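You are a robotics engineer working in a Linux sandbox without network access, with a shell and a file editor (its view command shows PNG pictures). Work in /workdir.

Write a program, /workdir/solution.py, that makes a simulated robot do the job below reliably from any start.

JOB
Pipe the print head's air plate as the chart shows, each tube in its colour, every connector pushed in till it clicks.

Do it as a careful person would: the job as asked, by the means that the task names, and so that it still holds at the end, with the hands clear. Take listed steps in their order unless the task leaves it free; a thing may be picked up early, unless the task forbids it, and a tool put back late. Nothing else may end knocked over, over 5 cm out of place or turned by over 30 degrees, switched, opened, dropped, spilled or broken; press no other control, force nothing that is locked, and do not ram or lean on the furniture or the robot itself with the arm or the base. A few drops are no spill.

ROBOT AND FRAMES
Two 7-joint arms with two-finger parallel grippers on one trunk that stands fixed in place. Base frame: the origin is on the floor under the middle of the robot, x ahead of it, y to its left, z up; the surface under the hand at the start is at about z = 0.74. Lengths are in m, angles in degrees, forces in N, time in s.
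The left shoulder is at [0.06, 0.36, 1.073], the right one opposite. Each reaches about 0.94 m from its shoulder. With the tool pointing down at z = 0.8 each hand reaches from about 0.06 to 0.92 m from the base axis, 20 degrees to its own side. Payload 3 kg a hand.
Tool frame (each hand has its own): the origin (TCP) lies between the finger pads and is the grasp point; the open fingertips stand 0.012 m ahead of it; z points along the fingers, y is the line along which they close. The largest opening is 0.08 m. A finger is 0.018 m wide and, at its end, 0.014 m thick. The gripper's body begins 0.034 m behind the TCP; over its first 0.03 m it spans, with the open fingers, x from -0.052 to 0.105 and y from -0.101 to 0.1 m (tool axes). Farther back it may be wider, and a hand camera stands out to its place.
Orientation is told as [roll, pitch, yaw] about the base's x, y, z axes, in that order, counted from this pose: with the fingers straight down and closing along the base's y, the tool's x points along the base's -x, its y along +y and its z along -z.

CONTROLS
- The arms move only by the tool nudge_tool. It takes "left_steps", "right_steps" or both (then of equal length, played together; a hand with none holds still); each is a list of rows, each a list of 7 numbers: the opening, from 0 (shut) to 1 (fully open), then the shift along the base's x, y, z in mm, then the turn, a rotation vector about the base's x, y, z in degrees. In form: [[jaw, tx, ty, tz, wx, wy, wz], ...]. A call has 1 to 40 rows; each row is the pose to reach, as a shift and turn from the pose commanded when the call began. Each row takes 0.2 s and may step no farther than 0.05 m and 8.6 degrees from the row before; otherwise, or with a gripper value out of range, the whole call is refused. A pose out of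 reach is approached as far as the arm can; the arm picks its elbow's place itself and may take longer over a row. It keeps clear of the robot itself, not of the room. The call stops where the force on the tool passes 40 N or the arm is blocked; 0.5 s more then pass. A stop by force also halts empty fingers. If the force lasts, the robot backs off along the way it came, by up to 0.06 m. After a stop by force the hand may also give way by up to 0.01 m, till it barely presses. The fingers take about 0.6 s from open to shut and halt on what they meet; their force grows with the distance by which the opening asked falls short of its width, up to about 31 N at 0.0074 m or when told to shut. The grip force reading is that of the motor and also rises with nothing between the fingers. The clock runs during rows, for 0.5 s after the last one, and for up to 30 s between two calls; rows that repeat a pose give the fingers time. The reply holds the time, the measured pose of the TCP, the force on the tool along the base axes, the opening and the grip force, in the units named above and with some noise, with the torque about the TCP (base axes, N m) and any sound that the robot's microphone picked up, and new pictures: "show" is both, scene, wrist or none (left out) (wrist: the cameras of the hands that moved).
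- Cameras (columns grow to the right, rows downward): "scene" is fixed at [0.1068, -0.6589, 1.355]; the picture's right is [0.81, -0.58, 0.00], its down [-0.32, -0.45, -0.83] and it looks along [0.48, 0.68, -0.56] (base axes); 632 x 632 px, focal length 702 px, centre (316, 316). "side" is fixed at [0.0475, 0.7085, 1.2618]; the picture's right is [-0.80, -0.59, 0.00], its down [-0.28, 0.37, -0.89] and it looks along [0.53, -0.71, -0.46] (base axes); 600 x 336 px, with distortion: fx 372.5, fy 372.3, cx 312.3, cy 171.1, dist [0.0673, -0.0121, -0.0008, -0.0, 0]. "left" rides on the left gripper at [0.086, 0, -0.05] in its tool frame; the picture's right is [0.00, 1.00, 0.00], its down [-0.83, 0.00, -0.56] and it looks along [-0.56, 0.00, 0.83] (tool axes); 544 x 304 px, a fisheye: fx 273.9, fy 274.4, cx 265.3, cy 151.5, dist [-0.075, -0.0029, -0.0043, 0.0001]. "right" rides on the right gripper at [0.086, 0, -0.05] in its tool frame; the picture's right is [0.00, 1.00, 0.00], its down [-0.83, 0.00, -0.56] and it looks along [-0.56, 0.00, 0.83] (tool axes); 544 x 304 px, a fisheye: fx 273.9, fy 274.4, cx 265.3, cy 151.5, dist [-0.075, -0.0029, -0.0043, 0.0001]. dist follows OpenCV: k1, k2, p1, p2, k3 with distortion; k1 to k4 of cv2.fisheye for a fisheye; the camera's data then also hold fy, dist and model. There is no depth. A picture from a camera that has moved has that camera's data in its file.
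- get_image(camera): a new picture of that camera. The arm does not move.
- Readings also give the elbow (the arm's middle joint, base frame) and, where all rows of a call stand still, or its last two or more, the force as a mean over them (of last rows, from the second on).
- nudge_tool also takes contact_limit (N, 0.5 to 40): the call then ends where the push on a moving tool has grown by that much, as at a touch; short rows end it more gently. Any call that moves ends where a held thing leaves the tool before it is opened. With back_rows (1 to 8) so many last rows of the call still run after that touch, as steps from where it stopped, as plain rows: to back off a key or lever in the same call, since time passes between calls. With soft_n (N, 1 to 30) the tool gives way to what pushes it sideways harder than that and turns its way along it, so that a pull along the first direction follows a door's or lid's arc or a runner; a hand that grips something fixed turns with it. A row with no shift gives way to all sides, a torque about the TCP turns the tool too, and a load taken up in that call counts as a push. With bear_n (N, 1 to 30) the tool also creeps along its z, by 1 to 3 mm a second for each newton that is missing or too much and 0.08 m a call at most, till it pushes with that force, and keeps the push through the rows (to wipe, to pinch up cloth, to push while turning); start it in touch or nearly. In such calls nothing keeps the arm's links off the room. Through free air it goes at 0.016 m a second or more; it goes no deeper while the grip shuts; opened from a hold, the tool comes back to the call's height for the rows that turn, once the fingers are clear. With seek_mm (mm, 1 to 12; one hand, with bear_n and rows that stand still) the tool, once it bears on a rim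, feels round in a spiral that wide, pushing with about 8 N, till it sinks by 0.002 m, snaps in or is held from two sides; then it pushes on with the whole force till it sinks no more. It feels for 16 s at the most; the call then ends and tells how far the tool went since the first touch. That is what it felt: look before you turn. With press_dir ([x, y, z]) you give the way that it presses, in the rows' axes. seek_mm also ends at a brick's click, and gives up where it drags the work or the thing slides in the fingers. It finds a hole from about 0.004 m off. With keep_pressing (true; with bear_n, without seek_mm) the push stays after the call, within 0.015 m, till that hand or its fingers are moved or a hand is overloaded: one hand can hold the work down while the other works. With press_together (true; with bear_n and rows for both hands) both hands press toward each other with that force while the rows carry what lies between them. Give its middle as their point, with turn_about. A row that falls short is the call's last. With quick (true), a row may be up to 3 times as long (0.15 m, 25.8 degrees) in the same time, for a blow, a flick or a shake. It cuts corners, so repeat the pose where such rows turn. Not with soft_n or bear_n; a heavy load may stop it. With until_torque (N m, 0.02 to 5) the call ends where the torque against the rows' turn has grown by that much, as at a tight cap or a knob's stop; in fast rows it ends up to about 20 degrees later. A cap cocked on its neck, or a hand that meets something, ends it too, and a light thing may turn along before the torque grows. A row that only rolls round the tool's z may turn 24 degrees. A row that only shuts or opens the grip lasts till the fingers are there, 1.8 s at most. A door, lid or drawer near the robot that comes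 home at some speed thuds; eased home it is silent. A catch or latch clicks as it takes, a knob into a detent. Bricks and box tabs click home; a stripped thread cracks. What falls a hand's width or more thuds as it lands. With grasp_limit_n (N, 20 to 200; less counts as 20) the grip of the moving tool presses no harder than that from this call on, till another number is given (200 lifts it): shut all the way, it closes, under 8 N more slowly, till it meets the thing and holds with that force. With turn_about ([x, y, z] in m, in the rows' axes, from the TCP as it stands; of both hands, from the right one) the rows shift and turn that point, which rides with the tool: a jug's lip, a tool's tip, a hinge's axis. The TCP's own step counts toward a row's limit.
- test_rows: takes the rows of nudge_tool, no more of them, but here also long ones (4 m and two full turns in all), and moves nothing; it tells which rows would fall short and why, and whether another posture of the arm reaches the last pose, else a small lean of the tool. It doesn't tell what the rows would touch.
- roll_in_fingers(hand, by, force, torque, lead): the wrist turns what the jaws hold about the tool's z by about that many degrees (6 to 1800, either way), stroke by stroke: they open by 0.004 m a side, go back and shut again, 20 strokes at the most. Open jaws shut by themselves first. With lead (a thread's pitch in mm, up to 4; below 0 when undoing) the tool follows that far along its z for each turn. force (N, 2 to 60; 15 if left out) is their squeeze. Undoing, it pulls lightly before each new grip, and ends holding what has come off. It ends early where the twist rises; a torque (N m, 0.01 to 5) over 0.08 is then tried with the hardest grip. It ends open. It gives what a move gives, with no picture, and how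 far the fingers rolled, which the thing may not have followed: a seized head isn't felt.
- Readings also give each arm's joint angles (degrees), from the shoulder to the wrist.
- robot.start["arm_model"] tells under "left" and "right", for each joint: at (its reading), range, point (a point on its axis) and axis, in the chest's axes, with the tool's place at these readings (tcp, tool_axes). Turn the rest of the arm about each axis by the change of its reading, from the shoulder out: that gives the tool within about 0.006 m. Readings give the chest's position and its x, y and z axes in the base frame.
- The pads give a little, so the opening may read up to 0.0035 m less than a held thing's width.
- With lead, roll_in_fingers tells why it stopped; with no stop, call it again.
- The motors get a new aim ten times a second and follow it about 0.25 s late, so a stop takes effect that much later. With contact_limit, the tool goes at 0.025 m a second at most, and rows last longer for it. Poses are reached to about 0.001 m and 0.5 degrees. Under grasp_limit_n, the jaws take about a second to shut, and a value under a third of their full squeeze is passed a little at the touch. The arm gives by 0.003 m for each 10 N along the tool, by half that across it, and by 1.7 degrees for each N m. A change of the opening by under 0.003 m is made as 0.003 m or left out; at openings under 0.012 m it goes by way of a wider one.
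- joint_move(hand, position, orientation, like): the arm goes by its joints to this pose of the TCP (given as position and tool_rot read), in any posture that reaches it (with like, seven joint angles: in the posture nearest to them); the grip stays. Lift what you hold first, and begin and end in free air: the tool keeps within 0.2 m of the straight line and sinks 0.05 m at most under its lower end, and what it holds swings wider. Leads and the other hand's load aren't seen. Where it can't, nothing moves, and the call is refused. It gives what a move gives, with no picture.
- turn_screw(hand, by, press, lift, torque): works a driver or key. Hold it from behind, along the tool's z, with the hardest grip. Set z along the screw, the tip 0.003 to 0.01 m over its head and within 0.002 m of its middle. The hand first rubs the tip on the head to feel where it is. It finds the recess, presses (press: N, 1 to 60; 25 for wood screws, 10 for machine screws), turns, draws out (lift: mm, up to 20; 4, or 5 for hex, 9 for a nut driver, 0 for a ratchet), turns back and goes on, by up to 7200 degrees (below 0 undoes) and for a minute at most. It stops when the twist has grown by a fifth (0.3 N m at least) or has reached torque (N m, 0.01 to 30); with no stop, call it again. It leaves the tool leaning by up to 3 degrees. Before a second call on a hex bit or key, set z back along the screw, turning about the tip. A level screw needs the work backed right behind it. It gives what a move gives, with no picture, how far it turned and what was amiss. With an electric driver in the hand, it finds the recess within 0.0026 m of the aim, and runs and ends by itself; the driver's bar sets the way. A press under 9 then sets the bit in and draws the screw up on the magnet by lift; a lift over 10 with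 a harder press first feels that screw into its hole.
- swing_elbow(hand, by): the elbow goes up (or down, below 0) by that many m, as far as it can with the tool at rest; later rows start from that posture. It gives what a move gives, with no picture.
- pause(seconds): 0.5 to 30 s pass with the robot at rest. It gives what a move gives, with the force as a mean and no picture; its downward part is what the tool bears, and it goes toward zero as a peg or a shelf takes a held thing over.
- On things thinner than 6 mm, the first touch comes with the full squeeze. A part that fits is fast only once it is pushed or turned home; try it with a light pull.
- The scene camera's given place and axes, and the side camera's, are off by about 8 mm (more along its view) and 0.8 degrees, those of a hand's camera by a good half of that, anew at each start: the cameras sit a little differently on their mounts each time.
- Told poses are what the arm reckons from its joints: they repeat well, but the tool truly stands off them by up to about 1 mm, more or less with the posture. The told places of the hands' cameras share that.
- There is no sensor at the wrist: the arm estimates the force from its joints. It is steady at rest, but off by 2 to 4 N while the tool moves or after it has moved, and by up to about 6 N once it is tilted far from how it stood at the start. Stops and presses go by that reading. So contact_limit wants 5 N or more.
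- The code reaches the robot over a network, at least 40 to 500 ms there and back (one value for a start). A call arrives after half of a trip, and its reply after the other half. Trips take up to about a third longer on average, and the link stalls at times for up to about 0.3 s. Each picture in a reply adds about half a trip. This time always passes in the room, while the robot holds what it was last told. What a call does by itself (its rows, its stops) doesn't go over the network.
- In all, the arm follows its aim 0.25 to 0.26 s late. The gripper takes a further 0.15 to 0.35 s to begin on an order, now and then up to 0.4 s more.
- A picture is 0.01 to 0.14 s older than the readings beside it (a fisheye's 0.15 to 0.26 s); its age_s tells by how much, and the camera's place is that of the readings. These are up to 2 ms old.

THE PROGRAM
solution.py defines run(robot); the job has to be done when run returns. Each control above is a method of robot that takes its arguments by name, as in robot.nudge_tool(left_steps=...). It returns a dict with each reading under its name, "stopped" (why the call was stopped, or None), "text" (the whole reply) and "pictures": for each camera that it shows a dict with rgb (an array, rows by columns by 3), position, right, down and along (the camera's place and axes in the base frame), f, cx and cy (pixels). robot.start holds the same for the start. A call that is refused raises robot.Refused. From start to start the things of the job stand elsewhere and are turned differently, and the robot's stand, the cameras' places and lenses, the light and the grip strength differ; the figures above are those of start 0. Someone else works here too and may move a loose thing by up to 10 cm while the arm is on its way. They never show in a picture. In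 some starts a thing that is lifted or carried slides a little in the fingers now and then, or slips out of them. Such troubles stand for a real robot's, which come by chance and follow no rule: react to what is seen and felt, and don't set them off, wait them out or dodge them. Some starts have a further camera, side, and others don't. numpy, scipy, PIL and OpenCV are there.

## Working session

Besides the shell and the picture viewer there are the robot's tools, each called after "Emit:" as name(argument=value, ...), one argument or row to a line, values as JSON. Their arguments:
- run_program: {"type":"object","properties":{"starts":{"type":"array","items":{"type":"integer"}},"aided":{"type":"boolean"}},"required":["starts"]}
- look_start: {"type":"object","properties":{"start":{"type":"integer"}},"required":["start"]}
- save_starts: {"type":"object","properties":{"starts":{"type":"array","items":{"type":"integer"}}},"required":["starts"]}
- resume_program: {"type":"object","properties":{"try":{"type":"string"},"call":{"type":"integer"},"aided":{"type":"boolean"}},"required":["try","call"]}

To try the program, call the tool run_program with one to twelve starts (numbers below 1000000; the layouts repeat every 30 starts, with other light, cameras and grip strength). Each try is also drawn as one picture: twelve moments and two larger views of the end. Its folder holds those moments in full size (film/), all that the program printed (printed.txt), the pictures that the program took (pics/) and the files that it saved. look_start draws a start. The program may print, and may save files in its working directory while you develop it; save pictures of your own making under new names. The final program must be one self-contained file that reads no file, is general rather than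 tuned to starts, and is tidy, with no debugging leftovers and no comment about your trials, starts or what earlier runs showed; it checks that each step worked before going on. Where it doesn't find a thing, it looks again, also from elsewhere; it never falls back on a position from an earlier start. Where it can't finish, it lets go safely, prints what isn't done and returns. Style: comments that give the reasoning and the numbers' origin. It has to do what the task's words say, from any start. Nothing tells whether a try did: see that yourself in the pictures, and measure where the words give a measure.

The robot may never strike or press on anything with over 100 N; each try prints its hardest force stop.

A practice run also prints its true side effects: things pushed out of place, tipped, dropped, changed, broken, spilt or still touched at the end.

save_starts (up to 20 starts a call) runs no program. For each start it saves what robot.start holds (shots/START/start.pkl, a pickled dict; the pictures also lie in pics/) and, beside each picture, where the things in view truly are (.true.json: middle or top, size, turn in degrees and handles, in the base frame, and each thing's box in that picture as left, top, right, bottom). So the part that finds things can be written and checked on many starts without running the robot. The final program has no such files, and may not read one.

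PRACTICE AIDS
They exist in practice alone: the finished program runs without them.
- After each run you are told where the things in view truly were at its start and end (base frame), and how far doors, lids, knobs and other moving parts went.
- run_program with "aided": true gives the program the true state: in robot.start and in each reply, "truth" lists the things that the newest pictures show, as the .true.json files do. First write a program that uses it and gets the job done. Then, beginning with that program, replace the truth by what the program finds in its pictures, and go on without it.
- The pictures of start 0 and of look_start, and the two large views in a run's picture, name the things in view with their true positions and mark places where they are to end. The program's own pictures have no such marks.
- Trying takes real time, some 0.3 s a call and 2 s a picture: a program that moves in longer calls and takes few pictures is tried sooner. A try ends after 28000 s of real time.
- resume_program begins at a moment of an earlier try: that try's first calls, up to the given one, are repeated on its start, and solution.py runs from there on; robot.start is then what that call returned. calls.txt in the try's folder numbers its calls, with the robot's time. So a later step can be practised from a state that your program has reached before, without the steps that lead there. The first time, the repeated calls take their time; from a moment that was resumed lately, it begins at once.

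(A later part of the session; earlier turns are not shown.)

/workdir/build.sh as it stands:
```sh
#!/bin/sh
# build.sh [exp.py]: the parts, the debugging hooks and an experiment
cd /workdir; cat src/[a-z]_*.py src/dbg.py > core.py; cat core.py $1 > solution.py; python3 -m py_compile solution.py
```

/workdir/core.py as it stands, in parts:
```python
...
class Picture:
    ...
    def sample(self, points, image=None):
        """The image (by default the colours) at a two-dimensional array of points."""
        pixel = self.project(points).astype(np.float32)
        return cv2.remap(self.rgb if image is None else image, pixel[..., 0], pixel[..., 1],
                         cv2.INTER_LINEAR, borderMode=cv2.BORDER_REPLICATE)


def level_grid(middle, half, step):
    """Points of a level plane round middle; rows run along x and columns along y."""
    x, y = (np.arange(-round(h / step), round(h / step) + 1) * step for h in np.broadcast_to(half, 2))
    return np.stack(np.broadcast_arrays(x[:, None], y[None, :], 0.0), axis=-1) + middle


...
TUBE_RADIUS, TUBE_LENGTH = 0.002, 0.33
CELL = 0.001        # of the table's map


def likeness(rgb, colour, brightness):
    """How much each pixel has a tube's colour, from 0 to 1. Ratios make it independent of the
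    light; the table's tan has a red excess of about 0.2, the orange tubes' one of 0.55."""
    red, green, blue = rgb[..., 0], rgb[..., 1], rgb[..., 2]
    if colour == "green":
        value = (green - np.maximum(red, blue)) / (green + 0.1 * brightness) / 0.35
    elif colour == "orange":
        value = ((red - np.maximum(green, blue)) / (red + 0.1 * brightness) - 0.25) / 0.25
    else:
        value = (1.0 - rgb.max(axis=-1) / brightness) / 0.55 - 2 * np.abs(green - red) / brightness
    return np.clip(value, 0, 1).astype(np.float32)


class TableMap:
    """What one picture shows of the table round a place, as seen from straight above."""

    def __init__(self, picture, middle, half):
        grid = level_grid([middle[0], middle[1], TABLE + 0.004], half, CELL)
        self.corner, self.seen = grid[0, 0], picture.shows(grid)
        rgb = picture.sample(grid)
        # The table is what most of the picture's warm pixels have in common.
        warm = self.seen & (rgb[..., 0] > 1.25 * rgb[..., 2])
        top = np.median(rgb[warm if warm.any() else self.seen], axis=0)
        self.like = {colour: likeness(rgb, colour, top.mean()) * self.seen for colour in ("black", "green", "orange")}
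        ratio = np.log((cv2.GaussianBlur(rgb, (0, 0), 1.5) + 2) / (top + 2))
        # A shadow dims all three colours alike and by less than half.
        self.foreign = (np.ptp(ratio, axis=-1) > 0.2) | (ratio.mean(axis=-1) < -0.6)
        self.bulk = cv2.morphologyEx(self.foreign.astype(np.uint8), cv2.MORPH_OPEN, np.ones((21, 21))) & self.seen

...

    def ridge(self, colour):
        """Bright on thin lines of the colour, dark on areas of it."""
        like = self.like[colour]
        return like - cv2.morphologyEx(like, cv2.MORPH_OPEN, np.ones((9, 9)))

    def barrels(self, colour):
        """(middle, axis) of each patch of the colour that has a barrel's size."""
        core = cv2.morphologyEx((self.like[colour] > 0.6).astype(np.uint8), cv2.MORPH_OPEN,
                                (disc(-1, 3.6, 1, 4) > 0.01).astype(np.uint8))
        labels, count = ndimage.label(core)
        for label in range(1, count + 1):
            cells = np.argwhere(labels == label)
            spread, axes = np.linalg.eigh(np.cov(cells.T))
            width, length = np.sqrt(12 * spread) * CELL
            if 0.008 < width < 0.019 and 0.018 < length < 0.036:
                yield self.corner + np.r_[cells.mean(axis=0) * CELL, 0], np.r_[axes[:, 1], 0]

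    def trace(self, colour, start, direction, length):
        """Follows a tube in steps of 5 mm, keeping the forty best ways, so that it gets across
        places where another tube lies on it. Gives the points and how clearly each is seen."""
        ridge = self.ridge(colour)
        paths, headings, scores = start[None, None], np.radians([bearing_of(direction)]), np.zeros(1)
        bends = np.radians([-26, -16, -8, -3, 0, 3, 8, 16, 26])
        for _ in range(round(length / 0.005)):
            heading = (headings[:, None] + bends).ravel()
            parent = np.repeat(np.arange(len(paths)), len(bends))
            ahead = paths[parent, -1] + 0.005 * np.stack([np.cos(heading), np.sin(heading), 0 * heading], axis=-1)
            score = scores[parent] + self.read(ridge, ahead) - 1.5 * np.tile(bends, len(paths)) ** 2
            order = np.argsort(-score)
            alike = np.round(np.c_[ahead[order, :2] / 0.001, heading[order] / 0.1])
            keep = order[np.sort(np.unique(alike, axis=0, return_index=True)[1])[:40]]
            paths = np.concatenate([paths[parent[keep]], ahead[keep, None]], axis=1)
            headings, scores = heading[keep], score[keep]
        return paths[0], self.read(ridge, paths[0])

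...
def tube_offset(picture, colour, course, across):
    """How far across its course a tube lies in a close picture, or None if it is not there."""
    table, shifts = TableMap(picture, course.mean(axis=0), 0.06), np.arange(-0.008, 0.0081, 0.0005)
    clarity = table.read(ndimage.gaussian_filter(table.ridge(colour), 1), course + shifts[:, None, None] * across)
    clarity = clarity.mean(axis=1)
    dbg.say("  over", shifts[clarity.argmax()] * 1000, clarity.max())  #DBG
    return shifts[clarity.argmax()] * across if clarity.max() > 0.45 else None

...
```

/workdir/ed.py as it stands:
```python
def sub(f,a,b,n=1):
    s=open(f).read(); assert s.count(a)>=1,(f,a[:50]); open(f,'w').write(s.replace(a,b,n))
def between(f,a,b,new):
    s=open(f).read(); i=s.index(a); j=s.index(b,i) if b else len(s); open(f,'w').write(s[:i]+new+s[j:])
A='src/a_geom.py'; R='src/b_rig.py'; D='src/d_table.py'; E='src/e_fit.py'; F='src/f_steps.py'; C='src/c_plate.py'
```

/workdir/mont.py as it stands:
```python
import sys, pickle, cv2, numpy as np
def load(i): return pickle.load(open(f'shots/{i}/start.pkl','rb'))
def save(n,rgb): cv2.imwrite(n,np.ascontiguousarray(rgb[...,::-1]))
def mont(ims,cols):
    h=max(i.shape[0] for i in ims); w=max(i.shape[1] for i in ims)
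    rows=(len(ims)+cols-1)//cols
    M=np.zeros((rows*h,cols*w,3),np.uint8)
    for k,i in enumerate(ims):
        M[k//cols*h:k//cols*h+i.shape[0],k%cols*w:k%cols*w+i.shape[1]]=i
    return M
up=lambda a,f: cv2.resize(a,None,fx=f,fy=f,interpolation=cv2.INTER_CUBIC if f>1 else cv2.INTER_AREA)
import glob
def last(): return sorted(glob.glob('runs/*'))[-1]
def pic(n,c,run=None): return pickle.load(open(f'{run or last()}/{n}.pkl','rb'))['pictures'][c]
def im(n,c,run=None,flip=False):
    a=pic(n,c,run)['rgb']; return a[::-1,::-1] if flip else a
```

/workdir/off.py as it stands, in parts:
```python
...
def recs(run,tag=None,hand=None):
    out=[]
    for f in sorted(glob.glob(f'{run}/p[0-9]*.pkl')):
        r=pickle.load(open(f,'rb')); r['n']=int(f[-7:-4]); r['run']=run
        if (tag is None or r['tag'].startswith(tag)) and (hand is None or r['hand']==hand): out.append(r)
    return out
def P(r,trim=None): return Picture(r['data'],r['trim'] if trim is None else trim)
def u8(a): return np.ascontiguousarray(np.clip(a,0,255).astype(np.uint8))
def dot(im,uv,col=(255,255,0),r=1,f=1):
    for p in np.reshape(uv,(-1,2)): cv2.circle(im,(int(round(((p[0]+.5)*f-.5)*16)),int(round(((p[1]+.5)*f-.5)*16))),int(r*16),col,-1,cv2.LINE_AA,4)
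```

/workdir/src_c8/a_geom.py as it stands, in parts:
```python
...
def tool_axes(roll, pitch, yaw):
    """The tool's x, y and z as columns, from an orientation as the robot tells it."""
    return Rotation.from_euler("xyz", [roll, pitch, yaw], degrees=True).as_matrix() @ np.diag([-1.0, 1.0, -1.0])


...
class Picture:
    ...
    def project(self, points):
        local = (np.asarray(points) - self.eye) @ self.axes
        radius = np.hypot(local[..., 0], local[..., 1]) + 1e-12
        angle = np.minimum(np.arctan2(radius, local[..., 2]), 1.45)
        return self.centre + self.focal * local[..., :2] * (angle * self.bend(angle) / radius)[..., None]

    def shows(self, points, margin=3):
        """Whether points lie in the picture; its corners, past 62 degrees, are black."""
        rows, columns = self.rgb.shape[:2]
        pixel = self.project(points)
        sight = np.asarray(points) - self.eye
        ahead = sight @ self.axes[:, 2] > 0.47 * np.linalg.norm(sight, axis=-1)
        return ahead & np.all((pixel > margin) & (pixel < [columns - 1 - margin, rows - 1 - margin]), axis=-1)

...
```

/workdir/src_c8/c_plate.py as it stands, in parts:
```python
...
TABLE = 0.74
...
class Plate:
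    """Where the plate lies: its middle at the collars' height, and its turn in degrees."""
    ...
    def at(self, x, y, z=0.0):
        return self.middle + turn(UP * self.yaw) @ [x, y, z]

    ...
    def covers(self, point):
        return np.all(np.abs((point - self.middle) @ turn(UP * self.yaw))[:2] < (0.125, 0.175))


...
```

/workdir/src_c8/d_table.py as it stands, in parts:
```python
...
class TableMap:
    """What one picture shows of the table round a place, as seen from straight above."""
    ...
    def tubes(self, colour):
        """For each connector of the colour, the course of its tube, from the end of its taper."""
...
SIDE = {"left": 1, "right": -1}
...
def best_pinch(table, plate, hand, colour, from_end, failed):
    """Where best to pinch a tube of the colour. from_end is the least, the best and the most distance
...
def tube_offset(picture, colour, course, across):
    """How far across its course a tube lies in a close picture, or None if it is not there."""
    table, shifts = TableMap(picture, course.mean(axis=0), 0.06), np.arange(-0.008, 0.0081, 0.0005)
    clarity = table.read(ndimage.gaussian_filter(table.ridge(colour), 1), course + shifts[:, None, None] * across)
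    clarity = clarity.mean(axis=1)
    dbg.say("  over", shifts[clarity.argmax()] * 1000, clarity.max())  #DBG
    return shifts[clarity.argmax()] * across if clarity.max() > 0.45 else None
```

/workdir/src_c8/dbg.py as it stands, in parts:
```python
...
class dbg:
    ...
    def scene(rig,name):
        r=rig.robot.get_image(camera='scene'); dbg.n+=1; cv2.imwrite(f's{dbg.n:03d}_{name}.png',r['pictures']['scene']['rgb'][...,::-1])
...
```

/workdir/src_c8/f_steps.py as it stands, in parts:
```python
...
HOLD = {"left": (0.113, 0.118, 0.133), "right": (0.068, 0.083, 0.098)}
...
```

```bash
cd /workdir && cat off.py v4.py tr.py st.py lg.sh exp_base.py; cat exp.py | head -40
```

```text
from core import *
import glob, sys
from mont import save, mont, up, last
def recs(run,tag=None,hand=None):
    out=[]
    for f in sorted(glob.glob(f'{run}/p[0-9]*.pkl')):
        r=pickle.load(open(f,'rb')); r['n']=int(f[-7:-4]); r['run']=run
        if (tag is None or r['tag'].startswith(tag)) and (hand is None or r['hand']==hand): out.append(r)
    return out
def P(r,trim=None): return Picture(r['data'],r['trim'] if trim is None else trim)
def u8(a): return np.ascontiguousarray(np.clip(a,0,255).astype(np.uint8))
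def dot(im,uv,col=(255,255,0),r=1,f=1):
    for p in np.reshape(uv,(-1,2)): cv2.circle(im,(int(round(((p[0]+.5)*f-.5)*16)),int(round(((p[1]+.5)*f-.5)*16))),int(r*16),col,-1,cv2.LINE_AA,4)
from off import *
# v4.py cols run:n,n ... ; hand pictures or scene pictures by number
ims=[]
for a in sys.argv[2:]:
    run,ns=a.split(':'); run=glob.glob(f'runs/*{run}')[0] if '_' in run else sorted(glob.glob(f'runs/*_start{run}'))[-1]
    for n in ns.split(','):
        f=glob.glob(f'{run}/s{int(n):03d}_*.png')
        if f: im=up(cv2.imread(f[0])[...,::-1],304/632*1.78)[int(os.environ.get('Y',110)):][:304].copy(); tag=f[0].split('_')[-1]
        else: r=pickle.load(open(f'{run}/p{int(n):03d}.pkl','rb')); im=u8(r['data']['rgb'])[::-1,::-1].copy(); tag=r['tag']
        cv2.putText(im,f"{run[5:]} {n} {tag}",(3,im.shape[0]-6),0,.45,(255,255,0),1); ims.append(im)
save('v/a.png',mont(ims,int(sys.argv[1])))
import sys,re,glob
# tr.py RUN pattern nbefore [max per start] [starts]
run,pat,nb=sys.argv[1],sys.argv[2],int(sys.argv[3]); mx=int(sys.argv[4]) if len(sys.argv)>4 else 1
def short(l):
    l=l.strip()
    for a,b in ((r' STOP row (\d+) \((.)\w+ hand\): ',r' STOP \2\1 '),('the force on the tool ',''),(r'it sank and bears again.*?side','sank'),(r'changed by as much as was( as?)?','contact'),(r' real \d+',''),(r' op [\d.]+ q \[[^]]*\]',''),('heard: ',''),(r' \[\]$',''),(r' op 0.01[12]\d*$',''),(r'TROUBLE a move was stopped.*?at (\d+ N).*',r'TROUBLE \1'),(r'^call ',''),(r'^(== [A-Z ]*) call (\d+).*',r'\1 \2'),(r' true (\[[^]]*\]) tilt (\d+)',r' T\1/\2'),(r' l \[.*? r \[',' r ['),(r'\(row.*?: the arm ','('),(r' \d+\.\d STOP',' STOP')):
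        l=re.sub(a,b,l)
    return l[:170]
for d in sorted(glob.glob(f'runs/{run}_start*')):
    s=d.split('start')[1]
    if len(sys.argv)>5 and s not in sys.argv[5].split(','): continue
    L=[short(l) for l in open(d+'/log.txt') if not re.search(r'OFF right 0.0(0[789]|1[01])\d* 0(\.\d)? |^  pinched',l)]; k=0
    for i,l in enumerate(L):
        if re.search(pat,l) and k<mx: k+=1; print(f'#{s}:','|'.join(L[max(0,i-nb):i+1]))
import sys,re,glob
# per insertion: port, held before, tip after seek, how it clicked
for d in sorted(glob.glob(f'runs/{sys.argv[1]}_start*')):
    out=[]; cur=None
    for l in open(d+'/log.txt'):
        m=re.match(r'\s*port (.*) \d \[',l)
        if m: cur=[''.join(w[0] if len(w)>3 else w for w in m.group(1).split())]; out.append(cur); continue
        if cur is None: continue
        if re.search(r'locate|==|LEAN',l): cur=None; continue
        m=re.search(r'held \d+ \[(.*?),(.*?)\] tip \[(.*?),(.*?),(.*?)\]',l)
        if m:
            h,dp,x,y,z=map(float,m.groups())
            if len(cur)==1: cur.append(f'({h:.0f},{dp:.1f})')
            if z<0: cur.append(f'{(x*x+y*y)**.5:.0f}/{-z:.0f}'+('!' if 'snap' in l else ''))
        m=re.search(r'STOP row (\d+).*changed',l)
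        if m: cur.append('r'+m.group(1))
        if 'shoulder' in l: cur.append('SH'+('!' if 'snap' in l else 'x'))
    print(d.split('start')[1]+':','; '.join(' '.join(c) for c in out))
#!/bin/sh
# lg.sh run [from call] : the log, shortened
sed -e 's/ STOP row \([0-9]*\) (\(.\)[a-z]* hand): / STOP \2\1 /' -e 's/the force on the tool //' -e 's/it sank and bears again, or is held from two side/sank/' -e 's/changed by as much as was as*/contact/' -e 's/ real [0-9]*//' -e 's/ op [0-9.]* q \[[^]]*\]//g' -e 's/ true \[[^]]*\]//' -e 's/heard: //' -e 's/ tilt [0-9]* op/ op/' -e 's/ \[\]$//' -e 's/ op 0.01[12][0-9]*$//' -e 's/^  *//' -e 's/\(== [A-Z ]* call [0-9]* t [0-9.]*\).*/\1/' runs/$1/log.txt | grep -v "^pinched\|STOP l[0-9]* contact$\|^calibrated" | cut -c1-150 | tr '\n' '|' | sed 's/|==/\n==/g' | tail -n ${2:-9}; echo
DOWN=-UP
def truth_near(p):
    ts=[t for t in dbg.truth if 'connector' in t['name']]
    t=min(ts,key=lambda t:np.linalg.norm(np.array(t['centre'])-p)); return np.array(t['centre']),t['tilt']
def survey(rig):
    down=tool_axes(0,30,0)
    rig.move({'left':([0.45,0.40,1.12],down),'right':(view_of([0.53,-0.08,COLLAR_TOP],0.37,down),down)},hold=2)
    dbg.tag='first'; first=rig.look('right'); plate=spot_plate(first)
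    pics={'right':[first],'left':[]}
    dbg.tag='cal'
    for (x,y),d,pitch,yaw in (((-.02,-.07),.21,25,-50),((-.03,.08),.21,25,10),((-.02,.03),.23,-5,55),((-.03,-.08),.21,20,115)):
        R=tool_axes(0,pitch,yaw); rig.go('right',view_of(plate.at(x,y),d,R),R,hold=2); pics['right'].append(rig.look('right'))
    rig.go('right',[.42,-.35,1.12],tool_axes(0,0,60))
    for (x,y),d,pitch,yaw in (((-.02,.05),.23,0,-60),((-.03,.06),.22,20,0),((-.03,.08),.23,15,60)):
        R=tool_axes(0,pitch,yaw); rig.go('left',view_of(plate.at(x,y),d,R),R,hold=2); pics['left'].append(rig.look('left'))
    plate=calibrate(rig,plate,pics)
    pickle.dump((plate.middle,plate.yaw,rig.trim),open('cal.pkl','wb'))
    return plate
def pick(rig,plate,hand,colour):
    s=1 if hand=='left' else -1; R=tool_axes(0,25,90); mid=plate.at(0,s*.32); mid[2]=TABLE
    rig.jaw[hand]=1; dbg.tag='table'
    rig.go(hand,view_of(mid+[0,.04,0],.40,R),R,hold=2)
    T=TableMap(rig.look(hand),mid,(.3,.19)); cost,pt,yaw,course=best_pinch(T,plate,hand,colour,.115 if s>0 else .05)
    dbg.say('pinch',cost,pt,yaw)
    rig.jaw[hand]=PINCH_OPENING/.08; R=tool_axes(0,0,yaw)
    rig.go(hand,[*pt[:2],.85],R,hold=2); dbg.tag='hover'; rig.look(hand)
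    rig.go(hand,[*pt[:2],.762],R); rig.go(hand,[*pt[:2],.747],R,contact_limit=6,hold=1); dbg.state(rig,'down')
    rig.set_jaw(hand,0); dbg.state(rig,'pinched')
    rig.go(hand,[*pt[:2],1.06],R,stride=.025); dbg.state(rig,'lifted')
T40=np.array([np.sin(np.radians(40)),0,np.cos(np.radians(40))]); N40=np.array([-T40[2],0,T40[0]])
GRIP=.005*T40+.007*N40
def take(rig,guess,az):
    R=tool_axes(0,-40,az+180); rig.jaw['right']=.5
    dbg.tag='hang'
    for side in (1,-1):
        rig.go('right',guess-R@GRIP+level(az)*.07+UP*.04+side*.045*level(az+90),R,hold=2); rig.look('right')
    c,tilt=truth_near(guess); dbg.say('hang',c,tilt,'guess off',c-guess)
    p=c-R@GRIP; rig.go('right',p+level(az)*.04,R); rig.go('right',p,R,stride=.01,hold=3); dbg.tag='pre'; rig.look('right'); dbg.say('pre',*truth_near(c))
    rig.set_jaw('right',0); dbg.tag='held'; rig.look('right'); c,tilt=truth_near(c); g=(c-rig.place('right'))@rig.axes('right'); dbg.say('held',g*1000,tilt); dbg.state(rig,'took')
    return g
def plug(rig,port,az,g,follow=None):
    R=tool_axes(0,-40,az+180)
    def to(h,side=0,**k):
        c=port+UP*(CONNECTOR_HALF+h)+side*level(az+90); goals={'right':(c-R@g,R)}
        if follow is not None: goals['left']=(port+UP*h+follow[0],follow[1])
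        rig.move(goals,**k)
    dbg.tag='port'
    to(.065,.03,hold=2,stride=.025); rig.look('right'); to(.065,-.03,hold=2); rig.look('right')
    to(.005,hold=2,stride=.02); dbg.tag='hover'; rig.look('right'); dbg.say('over port',truth_near(port)[0]-port); dbg.state(rig,'hover'); dbg.scene(rig,'hover')
    rig.heard=''
    rig.go('right',hold=4,bear_n=24,seek_mm=4,press_dir=[0,0,-1]); dbg.say(rig.heard,rig.reply['stopped'])
    dbg.tag='in'; rig.look('right'); dbg.say('in',truth_near(port)[0]-port)
    rig.set_jaw('right',.022)
    rig.go('right',rig.place('right')+level(az)*.03+UP*.02,stride=.01,contact_limit=8); rig.go('right',rig.place('right')+level(az)*.04+UP*.07)
def lean(yaw,by): return turn(level(yaw)*-by)@tool_axes(0,0,yaw)
def run(robot):
    p=dbg.restore(robot,'043_start40',seated=[n for t in CHART[:5] for n in t[1:]]+['LIFT DOWN'],jaw=(.05/.08,0)); rig=p.rig
    dbg.state(rig,'a')
    held=p.in_hand('orange',upright_grip(SLANT+3)); dbg.held(rig,held)
    p.plug('3B','orange',held); dbg.scene(rig,'end')
```

```bash
cd /workdir && python3 - <<'E'
import json,glob
for s in (0,7,15,22,27):
    f=glob.glob(f'shots/{s}/pics/*scene.true.json') or glob.glob(f'shots/{s}/*scene*.true.json')
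    if not f: print(s,'none'); continue
    t=json.load(open(f[0]))
    t=t if isinstance(t,list) else t.get('things',t)
    for x in t:
        if 'connector' in x['name'] or 'tube' in x['name']: continue
        print(s,{k:v for k,v in x.items() if k not in('box','handles')})
E
```

```text
(no output)
```

```bash
cd /workdir && ls runs/046_start57 | tr '\n' ' ' | cut -c1-1500; python3 v4.py 2 046_start57:236,246,251,256
```

```text
cal.pkl calls.txt film film.png log.txt p005.pkl p007.pkl p009.pkl p011.pkl p013.pkl p016.pkl p018.pkl p020.pkl p026.pkl p031.pkl p042.pkl p044.pkl p048.pkl p052.pkl p054.pkl p078.pkl p080.pkl p084.pkl p092.pkl p094.pkl p1014.pkl p1016.pkl p1020.pkl p1029.pkl p1031.pkl p1049.pkl p114.pkl p117.pkl p122.pkl p133.pkl p135.pkl p139.pkl p144.pkl p146.pkl p159.pkl p161.pkl p165.pkl p174.pkl p176.pkl p195.pkl p198.pkl p203.pkl p214.pkl p216.pkl p220.pkl p225.pkl p227.pkl p277.pkl p279.pkl p281.pkl p283.pkl p287.pkl p293.pkl p294.pkl p304.pkl p306.pkl p308.pkl p310.pkl p312.pkl p314.pkl p316.pkl p318.pkl p320.pkl p322.pkl p326.pkl p330.pkl p332.pkl p336.pkl p341.pkl p343.pkl p379.pkl p381.pkl p383.pkl p385.pkl p389.pkl p395.pkl p396.pkl p405.pkl p407.pkl p409.pkl p411.pkl p413.pkl p415.pkl p421.pkl p423.pkl p429.pkl p431.pkl p433.pkl p435.pkl p437.pkl p439.pkl p445.pkl p447.pkl p453.pkl p455.pkl p457.pkl p459.pkl p461.pkl p463.pkl p465.pkl p467.pkl p469.pkl p471.pkl p477.pkl p479.pkl p481.pkl p483.pkl p485.pkl p487.pkl p503.pkl p505.pkl p507.pkl p509.pkl p511.pkl p513.pkl p519.pkl p521.pkl p523.pkl p525.pkl p527.pkl p529.pkl p531.pkl p533.pkl p535.pkl p537.pkl p543.pkl p545.pkl p547.pkl p549.pkl p551.pkl p553.pkl p559.pkl p561.pkl p567.pkl p569.pkl p571.pkl p573.pkl p575.pkl p577.pkl p583.pkl p585.pkl p616.pkl p621.pkl p632.pkl p634.pkl p638.pkl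 p643.pkl p645.pkl p658.pkl p660.pkl p664.pkl p672.pkl p674.pkl p692.pkl p695.pkl p700.pkl p709.pkl p712.pkl p717.pkl p729.pkl p731.pkl p733.
```

View /workdir/v/a.png

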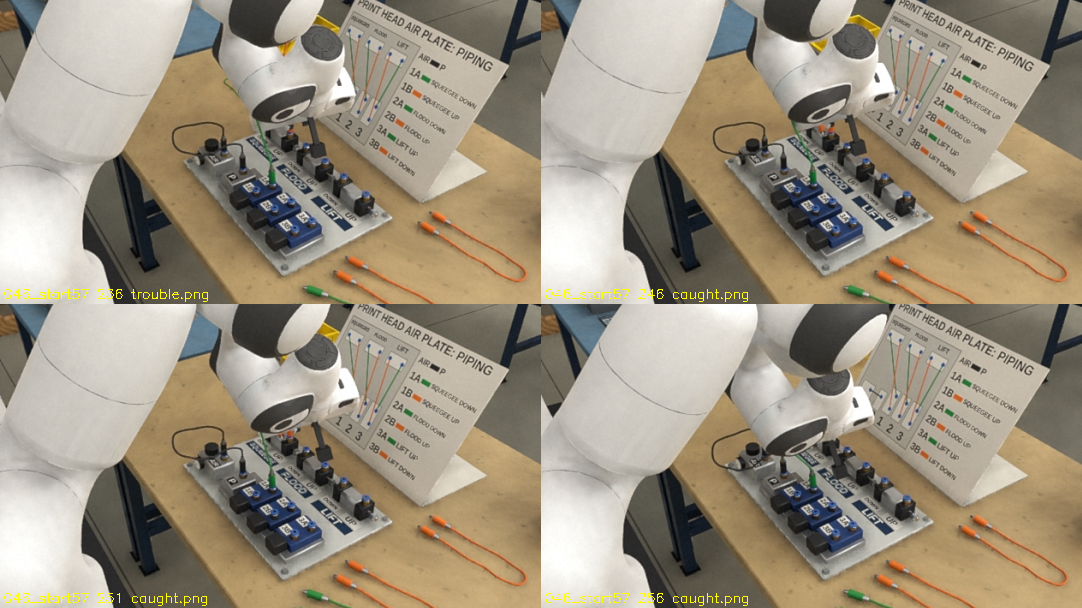

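```bash
cd /workdir && ls shots | head -40 | tr '\n' ' '; ls shots/0 shots/0/* | head -20; python3 - <<'E'
import json,glob
fs=sorted(glob.glob('/workdir/shots/*/**/*scene*.true.json',recursive=True))+sorted(glob.glob('/workdir/pics/*scene*.true.json'))
print(len(fs),fs[:2])
E
```

```text
0 1 10 11 12 13 14 15 16 17 18 19 2 20 21 22 23 24 25 26 27 28 29 3 4 5 6 7 8 9 shots/0/start.pkl

shots/0:
pics
start.pkl

shots/0/pics:
000_left.json
000_left.png
000_left.true.json
000_right.json
000_right.png
000_right.true.json
000_scene.json
000_scene.png
000_scene.true.json
000_side.json
000_side.png
000_side.true.json
30 ['/workdir/shots/0/pics/000_scene.true.json', '/workdir/shots/1/pics/000_scene.true.json']
```

```bash
cd /workdir && python3 - <<'E'
import json,glob,numpy as np
t=json.load(open('shots/27/pics/000_scene.true.json'))
print(type(t), (list(t)[:5] if isinstance(t,dict) else ''))
L=t if isinstance(t,list) else [v for v in t.values() if isinstance(v,list)][0]
for x in L:
    if 'connector' in x['name'] or 'tube' in x['name']: continue
    print({k:v for k,v in x.items() if k not in('box','handles')})
print(sorted({x['name'] for x in L}))
E
```

```text
<class 'dict'> ['time_s', 'things']
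['black air tube', 'black tube connector', 'green air tube', 'green tube connector', 'orange air tube', 'orange tube connector']
```

```bash
cd /workdir && cat > t53.py <<'E'
from off import *
run='runs/046_start57'; m,yaw,trim=pickle.load(open(run+'/cal.pkl','rb')); pl=Plate(m,yaw); print(m,yaw)
rs=recs(run,'cal'); ims=[]
for r in rs[:2]+rs[5:7]:
    pic=P(r); im=u8(pic.rgb).copy()
    for x in (.15,.2,.25):
        pts=np.array([pl.at(x,y,-.056) for y in np.arange(-.3,.3,.01)]); dot(im,pic.project(pts[pic.shows(pts)]),r=.7,col=(255,0,0))
    ims.append(im[::-1,::-1])
save('v/a.png',mont(ims,2))
E
python3 t53.py
```

```text
[ 0.5289196  -0.16912535  0.79528969] -0.2539821063423481
```

View /workdir/v/a.png

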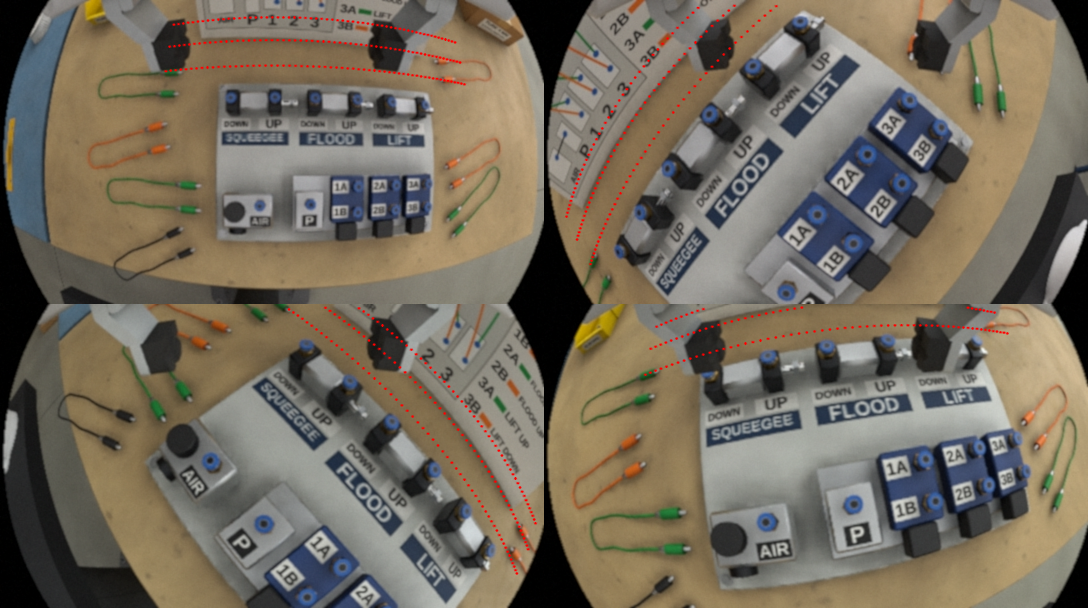

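```bash
cd /workdir && cat runs/04[36]_start*/log.txt | python3 -c "
import sys,re,numpy as np
v=[list(map(float,m.groups())) for l in sys.stdin if (m:=re.search(r'locate \d+ off \[(.*?),(.*?),(.*?)\] tilt \[(.*?),(.*?)\] ([\d.-]+) ([\d.]+)',l))]
v=np.array(v); print(len(v)); print(np.percentile(v,[0,1,5,50,95,99,100],axis=0).round(1))
"
cat > t54.py <<'E'
from off import *
import sys
# clarity of the tubes on all table pictures
spots=[(0, 0.32), (0.12, 0.25), (-0.08, 0.25), (0, 0.46)]
dbg.say=lambda *a:None
for run in sorted(glob.glob('runs/043_start*')+glob.glob('runs/046_start*')):
    m,yaw,trim=pickle.load(open(run+'/cal.pkl','rb')); pl=Plate(m,yaw); o=[]
    seen=set()
    for f in sorted(glob.glob(f'{run}/p[0-9][0-9][0-9].pkl')):
        r=pickle.load(open(f,'rb'))
        if r['tag']!='table' or r['hand'] in seen: continue
        seen.add(r['hand']); s=SIDE[r['hand']]
        mid=np.r_[pl.at(0,.32*s)[:2],TABLE]; t=TableMap(P(r),mid,(0.36,0.24))
        for c in ('black','green','orange'):
            v=[f"{cl[:22].mean():.2f}" [1:] for p,cl in t.tubes(c) if not pl.covers(p[0])]
            if v: o.append(r['hand'][0]+c[0]+':'+''.join(v))
    print(run[-2:],*o)
E
python3 t54.py
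```

```text
438
[[-68.1 -33.  -23.8 -38.2 -44.9   0.4   0.4]
 [-16.8 -12.  -14.  -15.6 -40.5   0.5   0.6]
 [-13.4 -11.  -12.8 -13.8 -35.5   0.7   0.8]
 [ -0.1  -5.1  -1.   -7.4  -3.4   1.    0.9]
 [  7.2   1.7   3.4  16.7   1.5   1.    1. ]
 [  8.8   4.2  35.6  19.    3.6   1.    1. ]
 [ 26.6  41.7  89.4  20.2  40.1   1.    1. ]]
31 lb:.67.67.14 lg:.67.70.61.55 lo:.60.53 rg:.32.38 ro:.63.66.62.55
32 lb:.48.44.11 lg:.60.60.61.58 lo:.63.63 rg:.59.66 ro:.66.65.60.57
33 lb:.30.35 lg:.45.46.29 lo:.63.62 rg:.58.60 ro:.48.68.66.63
34 lb:.53.51 lg:.53.53.35 lo:.67.67 rg:.51.65 ro:.63.64.62.58
35 lb:.99.97 lg:.97.97.77.94 lo:.44.44 rg:.84.80 ro:.63.65.59.58
36 lb:.47.55 lg:.71.55.45.29 lo:.53.47 rg:.53.57 ro:.53.61.57.56
38 lb:.53.60 lg:.58.52.31 lo:.65.65 rg:.59.60 ro:.61.64.60.55
39 lb:.95.93 lg:.91.91.90.88 lo:.53.61 rg:.78.77 ro:.63.59.60.56
40 lb:.51.54 lg:.68.69.48.43 lo:.40.35 rg:.76.79 ro:.37.37.29.29
42 lb:.46.48 lg:.44.47.29 lo:.59.57 rg:.74.79 ro:.65.66.62.63
44 lb:.74.77 lg:.77.87.70.67 lo:.68.68 rg:.65.68 ro:.44.46.41.33
46 lb:.65.15.66 lg:.65.64.47.42 lo:.60.62 rg:.54.60 ro:.64.65.64.60
47 lb:.53.61 lg:.64.68.55.48 lo:.50.52 rg:.50.49 ro:.64.62.61.58
48 lb:.40.40 lg:.42.53.30.22 lo:.60.56 rg:.73.73 ro:.48.51.51.51
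50 lb:.49.49 lg:.54.59.29 lo:.58.55 rg:.93.94 ro:.51.55.54.47
51 lb:.30.35 lg:.46.49 lo:.74.73 rg:.36.37 ro:.53.59.56.54
53 lb:.12.81.75 lg:.76.73.56.47 lo:.47.46 rg:.73.73 ro:.53.56.52.49
54 lb:.82.80.18 lg:.73.73.66.70 lo:.60.60 rg:.69.60 ro:.57.60.56.55
56 lb:.67.67.15 lg:.64.65.54.49 lo:.74.75 ro:.62.60.55.51
57 lb:.38.46 lg:.55.58.33.37 lo:.47.44 rg:.46.48 ro:.47.49.39.36
58 lb:.75.81.17 lg:.83.84.67.67 lo:.74.70 rg:.57.65 ro:.70.72.69.70
59 lb:.32.52 lg:.71.44.30.23 lo:.56.54 rg:.80.85 ro:.47.50.45.43
```

```bash
cd /workdir && python3 - <<'E'
from ed import *
between(D,'def likeness(','class TableMap:','''def tint(rgb, colour, brightness):
    """How much each pixel has a tube's colour: 1 or more on a tube, 0 or less on the table. Ratios
    make it independent of the light; the table's tan has a red excess of about 0.2, the orange
    tubes' one of 0.55."""
    red, green, blue = rgb[..., 0], rgb[..., 1], rgb[..., 2]
    if colour == "green":
        return (green - np.maximum(red, blue)) / (green + 0.1 * brightness) / 0.35
    if colour == "orange":
        return ((red - np.maximum(green, blue)) / (red + 0.1 * brightness) - 0.25) / 0.25
    return (1.0 - rgb.max(axis=-1) / brightness) / 0.55 - 2 * np.abs(green - red) / brightness


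def likeness(rgb, colour, brightness, zero=0.0):
    """The tint on a scale from 0 to 1 that begins at the tint zero."""
    return np.clip((tint(rgb, colour, brightness) - zero) / (1 - zero), 0, 1).astype(np.float32)


''')
sub(D,'''        self.like = {colour: likeness(rgb, colour, top.mean()) * self.seen for colour in ("black", "green", "orange")}
''','''        self.like, self.ridge = {}, {}
        for colour in ("black", "green", "orange"):
            self.like[colour] = likeness(rgb, colour, top.mean()) * self.seen
            # A soft lens blends a thin tube with the table, so its scale begins nearer the table's own
            # tint. The ridge is bright on thin lines of the colour and dark on areas of it.
            faint = likeness(rgb, colour, top.mean(), ZK * tint(top, colour, top.mean())) * self.seen
            self.ridge[colour] = faint - cv2.morphologyEx(faint, cv2.MORPH_OPEN, np.ones((9, 9)))
''')
between(D,'    def ridge(self, colour):','    def barrels(','')
sub(D,'ridge = self.ridge(colour)','ridge = self.ridge[colour]')
sub(D,'table.ridge(colour)','table.ridge[colour]')
sub(D,"CELL = 0.001 ","ZK = 0.6\nCELL = 0.001 ")
E
./build.sh; cat > t55.py <<'E'
from off import *
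import core, json
dbg.say=lambda *a:None
ims=[]
for run,hand,cols in (('046_start56','right','green'),('046_start51','left','black'),('043_start33','left','black'),('046_start48','left','green')):
    run='runs/'+run
    m,yaw,trim=pickle.load(open(run+'/cal.pkl','rb')); pl=Plate(m,yaw)
    for f in sorted(glob.glob(f'{run}/p[0-9][0-9][0-9].pkl')):
        r=pickle.load(open(f,'rb'))
        if r['tag']=='table' and r['hand']==hand: break
    mid=np.r_[pl.at(0,.32*SIDE[hand])[:2],TABLE]; row=[]
    pic=P(r); sl=np.s_[130:560,90:390]
    row.append(u8(pic.sample(level_grid([mid[0],mid[1],TABLE+.004],(0.36,0.24),CELL)))[sl])
    for zk in (0,.5,.75,1):
        core.ZK=zk; t=TableMap(pic,mid,(0.36,0.24)); im=u8(np.dstack([t.ridge[cols]*255]*3))
        print(run,zk,[f"{cl[:22].mean():.2f}" for p,cl in t.tubes(cols) if not pl.covers(p[0])])
        row.append(im[sl])
    ims+=[up(x,.65) for x in row]
save('v/a.png',mont(ims,10))
E
python3 t55.py
```

```text
runs/046_start56 0 []
runs/046_start56 0.5 ['0.38', '0.39']
runs/046_start56 0.75 ['0.45', '0.46']
runs/046_start56 1 ['0.43', '0.44']
runs/046_start51 0 ['0.30', '0.35']
runs/046_start51 0.5 ['0.56', '0.13', '0.59']
runs/046_start51 0.75 ['0.63', '0.11', '0.65']
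runs/046_start51 1 ['0.63', '0.61']
runs/043_start33 0 ['0.30', '0.35']
runs/043_start33 0.5 ['0.51', '0.55', '0.11']
runs/043_start33 0.75 ['0.53', '0.58']
runs/043_start33 1 ['0.48', '0.51']
runs/046_start48 0 ['0.42', '0.53', '0.30', '0.22']
runs/046_start48 0.5 ['0.55', '0.63', '0.45', '0.39']
runs/046_start48 0.75 ['0.53', '0.61', '0.50', '0.44']
runs/046_start48 1 ['0.48', '0.56', '0.46', '0.40']
```

View /workdir/v/a.png

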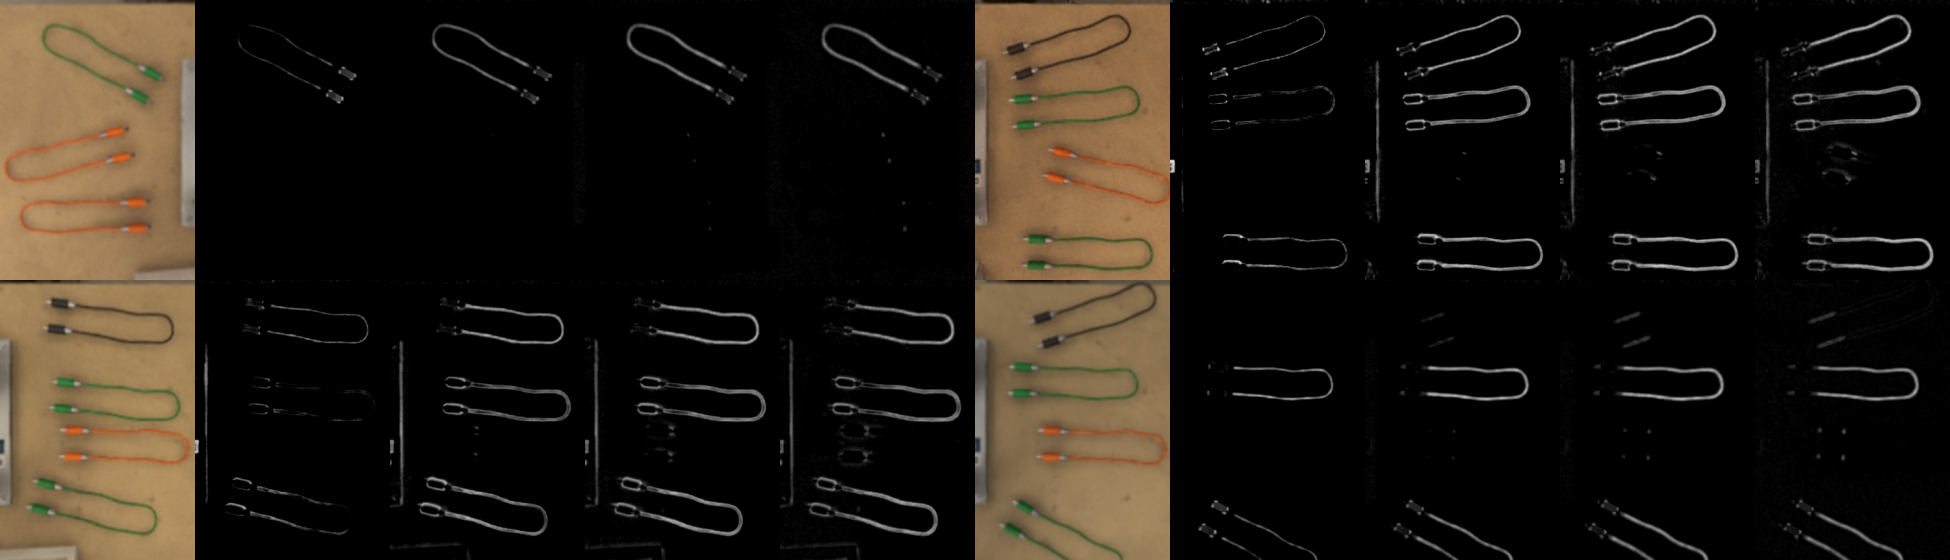

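```bash
cd /workdir && python3 - <<'E'
from ed import *
sub(D,"ZK = 0.6\n","")
sub(D,"ZK * tint","0.7 * tint")
sub(D,'''np.ones((9, 9)))
        ratio''','''np.ones((9, 9)))
        # A green tube's dark edges would pass for black.
        self.ridge["black"] = np.maximum(self.ridge["black"] - cv2.dilate(self.ridge["green"], np.ones((3, 3))), 0)
        ratio''')
E
./build.sh; cat src_c8/[a-z]_*.py src/dbg.py > core_old.py; cat > t56.py <<'E'
from off import *
import core_old as O
dbg.say=O.dbg.say=lambda *a:None
for run in sorted(glob.glob('runs/043_start*')+glob.glob('runs/046_start*')):
    m,yaw,trim=pickle.load(open(run+'/cal.pkl','rb')); pl=Plate(m,yaw); o=[]; seen=set(); worst=0; ov=[]
    for f in sorted(glob.glob(f'{run}/p[0-9][0-9][0-9].pkl')):
        r=pickle.load(open(f,'rb'))
        if r['tag']!='table' or r['hand'] in seen: continue
        seen.add(r['hand']); s=SIDE[r['hand']]; h=r['hand']
        mid=np.r_[pl.at(0,.32*s)[:2],TABLE]; t=TableMap(P(r),mid,(0.36,0.24)); t0=O.TableMap(P(r),mid,(0.36,0.24))
        for c in ('black','green','orange'):
            new=[(p,cl) for p,cl in t.tubes(c) if not pl.covers(p[0])]
            v=[f"{cl[:22].mean():.2f}" [1:] for p,cl in new]
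            if v: o.append(h[0]+c[0]+':'+''.join(v))
            a,b=best_pinch(t,pl,h,c,HOLD[h],[]),O.best_pinch(t0,pl,h,c,HOLD[h],[])
            if (a is None)!=(b is None): o.append('NEW' if b is None else 'LOST')
            elif a is not None:
                d=min(np.linalg.norm(p-b[0],axis=1).min() for p,cl in new); worst=max(worst,d)
    print(run[-2:],round(worst*1000,1),*o)
E
python3 t56.py
```

```text
31 0.3 lb:.73.70 lg:.76.79.72.67 lo:.67.59 rg:.51.55 ro:.54.55.55.51
32 0.2 lb:.63.64.11 lg:.71.71.64.61 lo:.61.62 rg:.68.73 ro:.69.70.61.56
33 0.4 lb:.54.58 lg:.60.62.49.46 lo:.57.57 rg:.70.72 ro:.49.62.67.65
34 0.2 lb:.45.60 lg:.67.67.55.45 lo:.67.67 rg:.55.66 ro:.69.69.64.64
35 0.3 lb:.86.78 lg:.96.96.76.85 lo:.61.61 rg:.86.84 ro:.66.68.63.58
36 0.0 lb:.55.34 lg:.66.62.51.38 lo:.59.55 rg:.65.69 ro:.56.62.62.60
38 0.3 lb:.60.65 lg:.70.67.47.40 lo:.64.64 rg:.71.71 ro:.62.62.63.61
39 0.3 lb:.86.83 lg:.91.88.89.86 lo:.65.70 rg:.78.79 ro:.66.65.63.60
40 0.3 lb:.51.54 lg:.62.65.54.46 lo:.50.47 rg:.67.70 ro:.57.56.51.51
42 0 lb:.55.61 lg:.58.60.50.47 lo:.62.60 rg:.77.83 ro:.69.71.64.63
44 0.2 lb:.82.81 lg:.82.90.79.76 lo:.71.69 rg:.60.65 ro:.56.56.49.42
46 0.3 lb:.67.68 lg:.71.71.62.58 lo:.57.59 rg:.61.68 ro:.67.68.68.64
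47 0.3 lb:.54.62 lg:.70.74.64.58 lo:.56.57 rg:.61.63 ro:.61.61.61.57
48 0.4 lb:.56.57 lg:.54.62.50.44 lo:.54.54 rg:.72.78 ro:.60.63.60.58
50 0.5 lb:.56.56 lg:.61.65.46.36 lo:.64.59 rg:.86.89 ro:.61.51.55.62
51 0.1 lb:.62.63 lg:.66.67.51.48 lo:.69.68 rg:.54.55 ro:.49.54.53.50
53 0.6 lb:.54.72 lg:.75.66.64.55 lo:.57.54 rg:.74.76 ro:.62.63.61.57
54 0.8 lb:.80.81 lg:.74.77.73.74 lo:.65.65 rg:.77.67 ro:.62.64.58.56
56 0.0 lb:.74.73 lg:.72.74.69.65 lo:.73.73 rg:.44.44 NEW ro:.55.54.47.44
57 0.5 lb:.46.59 lg:.57.60.45.44 lo:.56.53 rg:.59.61 ro:.57.59.44.40
58 0.8 lb:.80.81.15 lg:.87.88.75.74 lo:.72.71 rg:.68.76 ro:.67.69.72.73
59 0.2 lb:.48.28 lg:.66.55.47.40 lo:.53.53 rg:.74.82 ro:.58.60.58.57
```

```bash
cd /workdir && cat > t55.py <<'E'
from off import *
import core_old as O
dbg.say=lambda *a:None
ims=[]
for run,hand,cols in (('046_start59','left','black'),('043_start36','left','black'),('046_start57','left','black')):
    run='runs/'+run
    m,yaw,trim=pickle.load(open(run+'/cal.pkl','rb')); pl=Plate(m,yaw)
    for f in sorted(glob.glob(f'{run}/p[0-9][0-9][0-9].pkl')):
        r=pickle.load(open(f,'rb'))
        if r['tag']=='table' and r['hand']==hand: break
    mid=np.r_[pl.at(0,.32*SIDE[hand])[:2],TABLE]; row=[]
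    pic=P(r); sl=np.s_[90:340,90:390]
    t=TableMap(pic,mid,(0.36,0.24)); t0=O.TableMap(pic,mid,(0.36,0.24))
    row=[u8(pic.sample(level_grid([mid[0],mid[1],TABLE+.004],(0.36,0.24),CELL)))]+[u8(np.dstack([x*255]*3)) for x in (t0.ridge('black'),t.ridge['black'],t.ridge['green'])]
    ims+=[x[sl] for x in row]
save('v/a.png',mont(ims,4))
E
python3 t55.py
```

```text
(no output)
```

View /workdir/v/a.png

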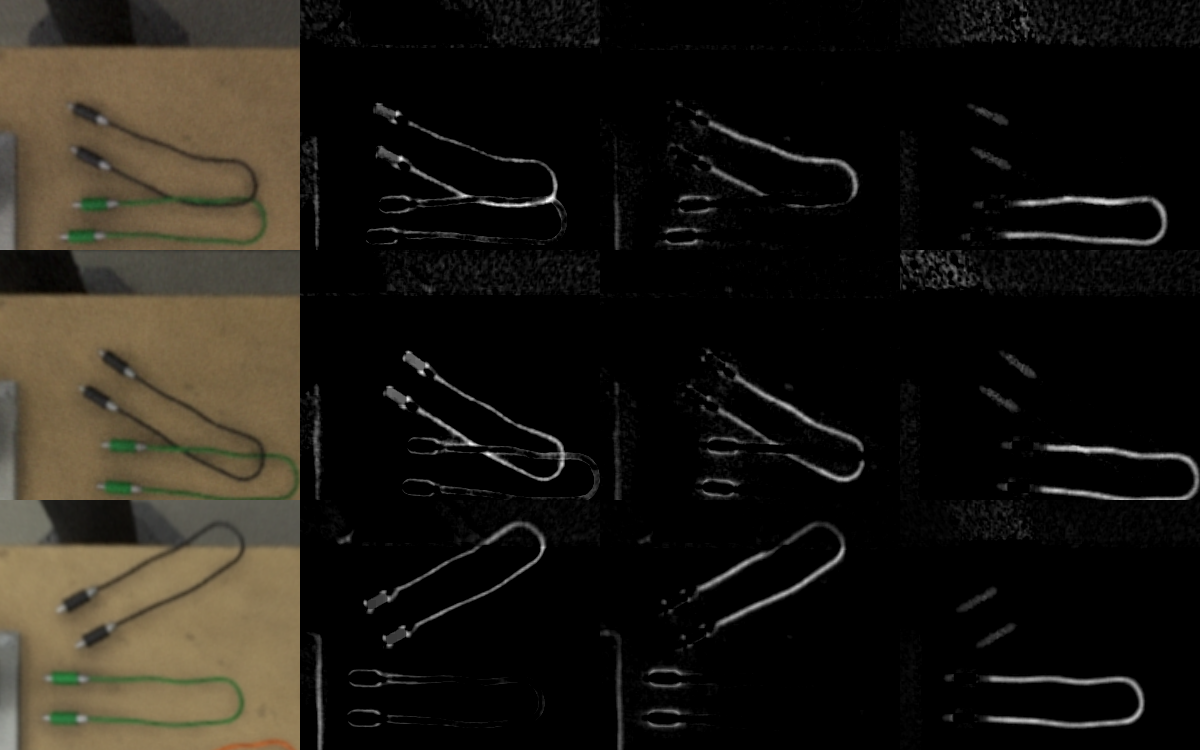

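```bash
cd /workdir && cat > t57.py <<'E'
from off import *
import core_old as O, re
got=[]
dbg.say=O.dbg.say=lambda *a:got.append(a)
res={}
for run in sorted(glob.glob('runs/043_start*')+glob.glob('runs/046_start*'))[::2]+['runs/046_start56','runs/046_start59']:
    m,yaw,trim=pickle.load(open(run+'/cal.pkl','rb')); pl=Plate(m,yaw)
    best=[re.search(r'best (\w+) (\w+) \S+ \[(.*?)\]',l) for l in open(run+'/log.txt')]; best=[b for b in best if b]
    k=0; last=None
    for f in sorted(glob.glob(f'{run}/p[0-9][0-9][0-9].pkl')):
        r=pickle.load(open(f,'rb'))
        if r['tag']=='table': last=r
        if r['tag']!='over' or last is None: continue
        h,c=best[k].group(1),best[k].group(2); pt=np.array(eval(best[k].group(3))); k+=1
        t=TableMap(P(last),np.r_[pl.at(0,.32*SIDE[h])[:2],TABLE],(0.36,0.24)); last=None
        ps=[p for p,cl in t.tubes(c)]
        if not ps: continue
        p=min(ps,key=lambda p:np.linalg.norm(p[:24]-pt,axis=1).min()); i=np.linalg.norm(p[:24]-pt,axis=1).argmin()
        ax=tool_axes(*r['reply'][h+'_tool_rot'])[:,1]; got.clear()
        tube_offset(P(r),c,p[i-4:i+5],ax); O.tube_offset(P(r),c,p[i-4:i+5],ax)
        res.setdefault(c,[]).append((got[0][2],got[1][2],got[0][1]-got[1][1]))
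for c,v in res.items(): print(c,len(v),np.percentile(v,[0,10,50,100],axis=0).round(2).T.tolist())
E
python3 t57.py
```

```text
black 13 [[0.5, 0.51, 0.61, 0.63], [0.7, 0.73, 0.79, 0.85], [-0.5, 0.0, 0.0, 0.0]]
green 39 [[0.87, 0.88, 0.91, 0.93], [0.83, 0.86, 0.88, 0.92], [0.0, 0.0, 0.0, 0.0]]
orange 40 [[0.64, 0.69, 0.8, 0.89], [0.49, 0.58, 0.78, 0.88], [0.0, 0.0, 0.0, 0.0]]
```

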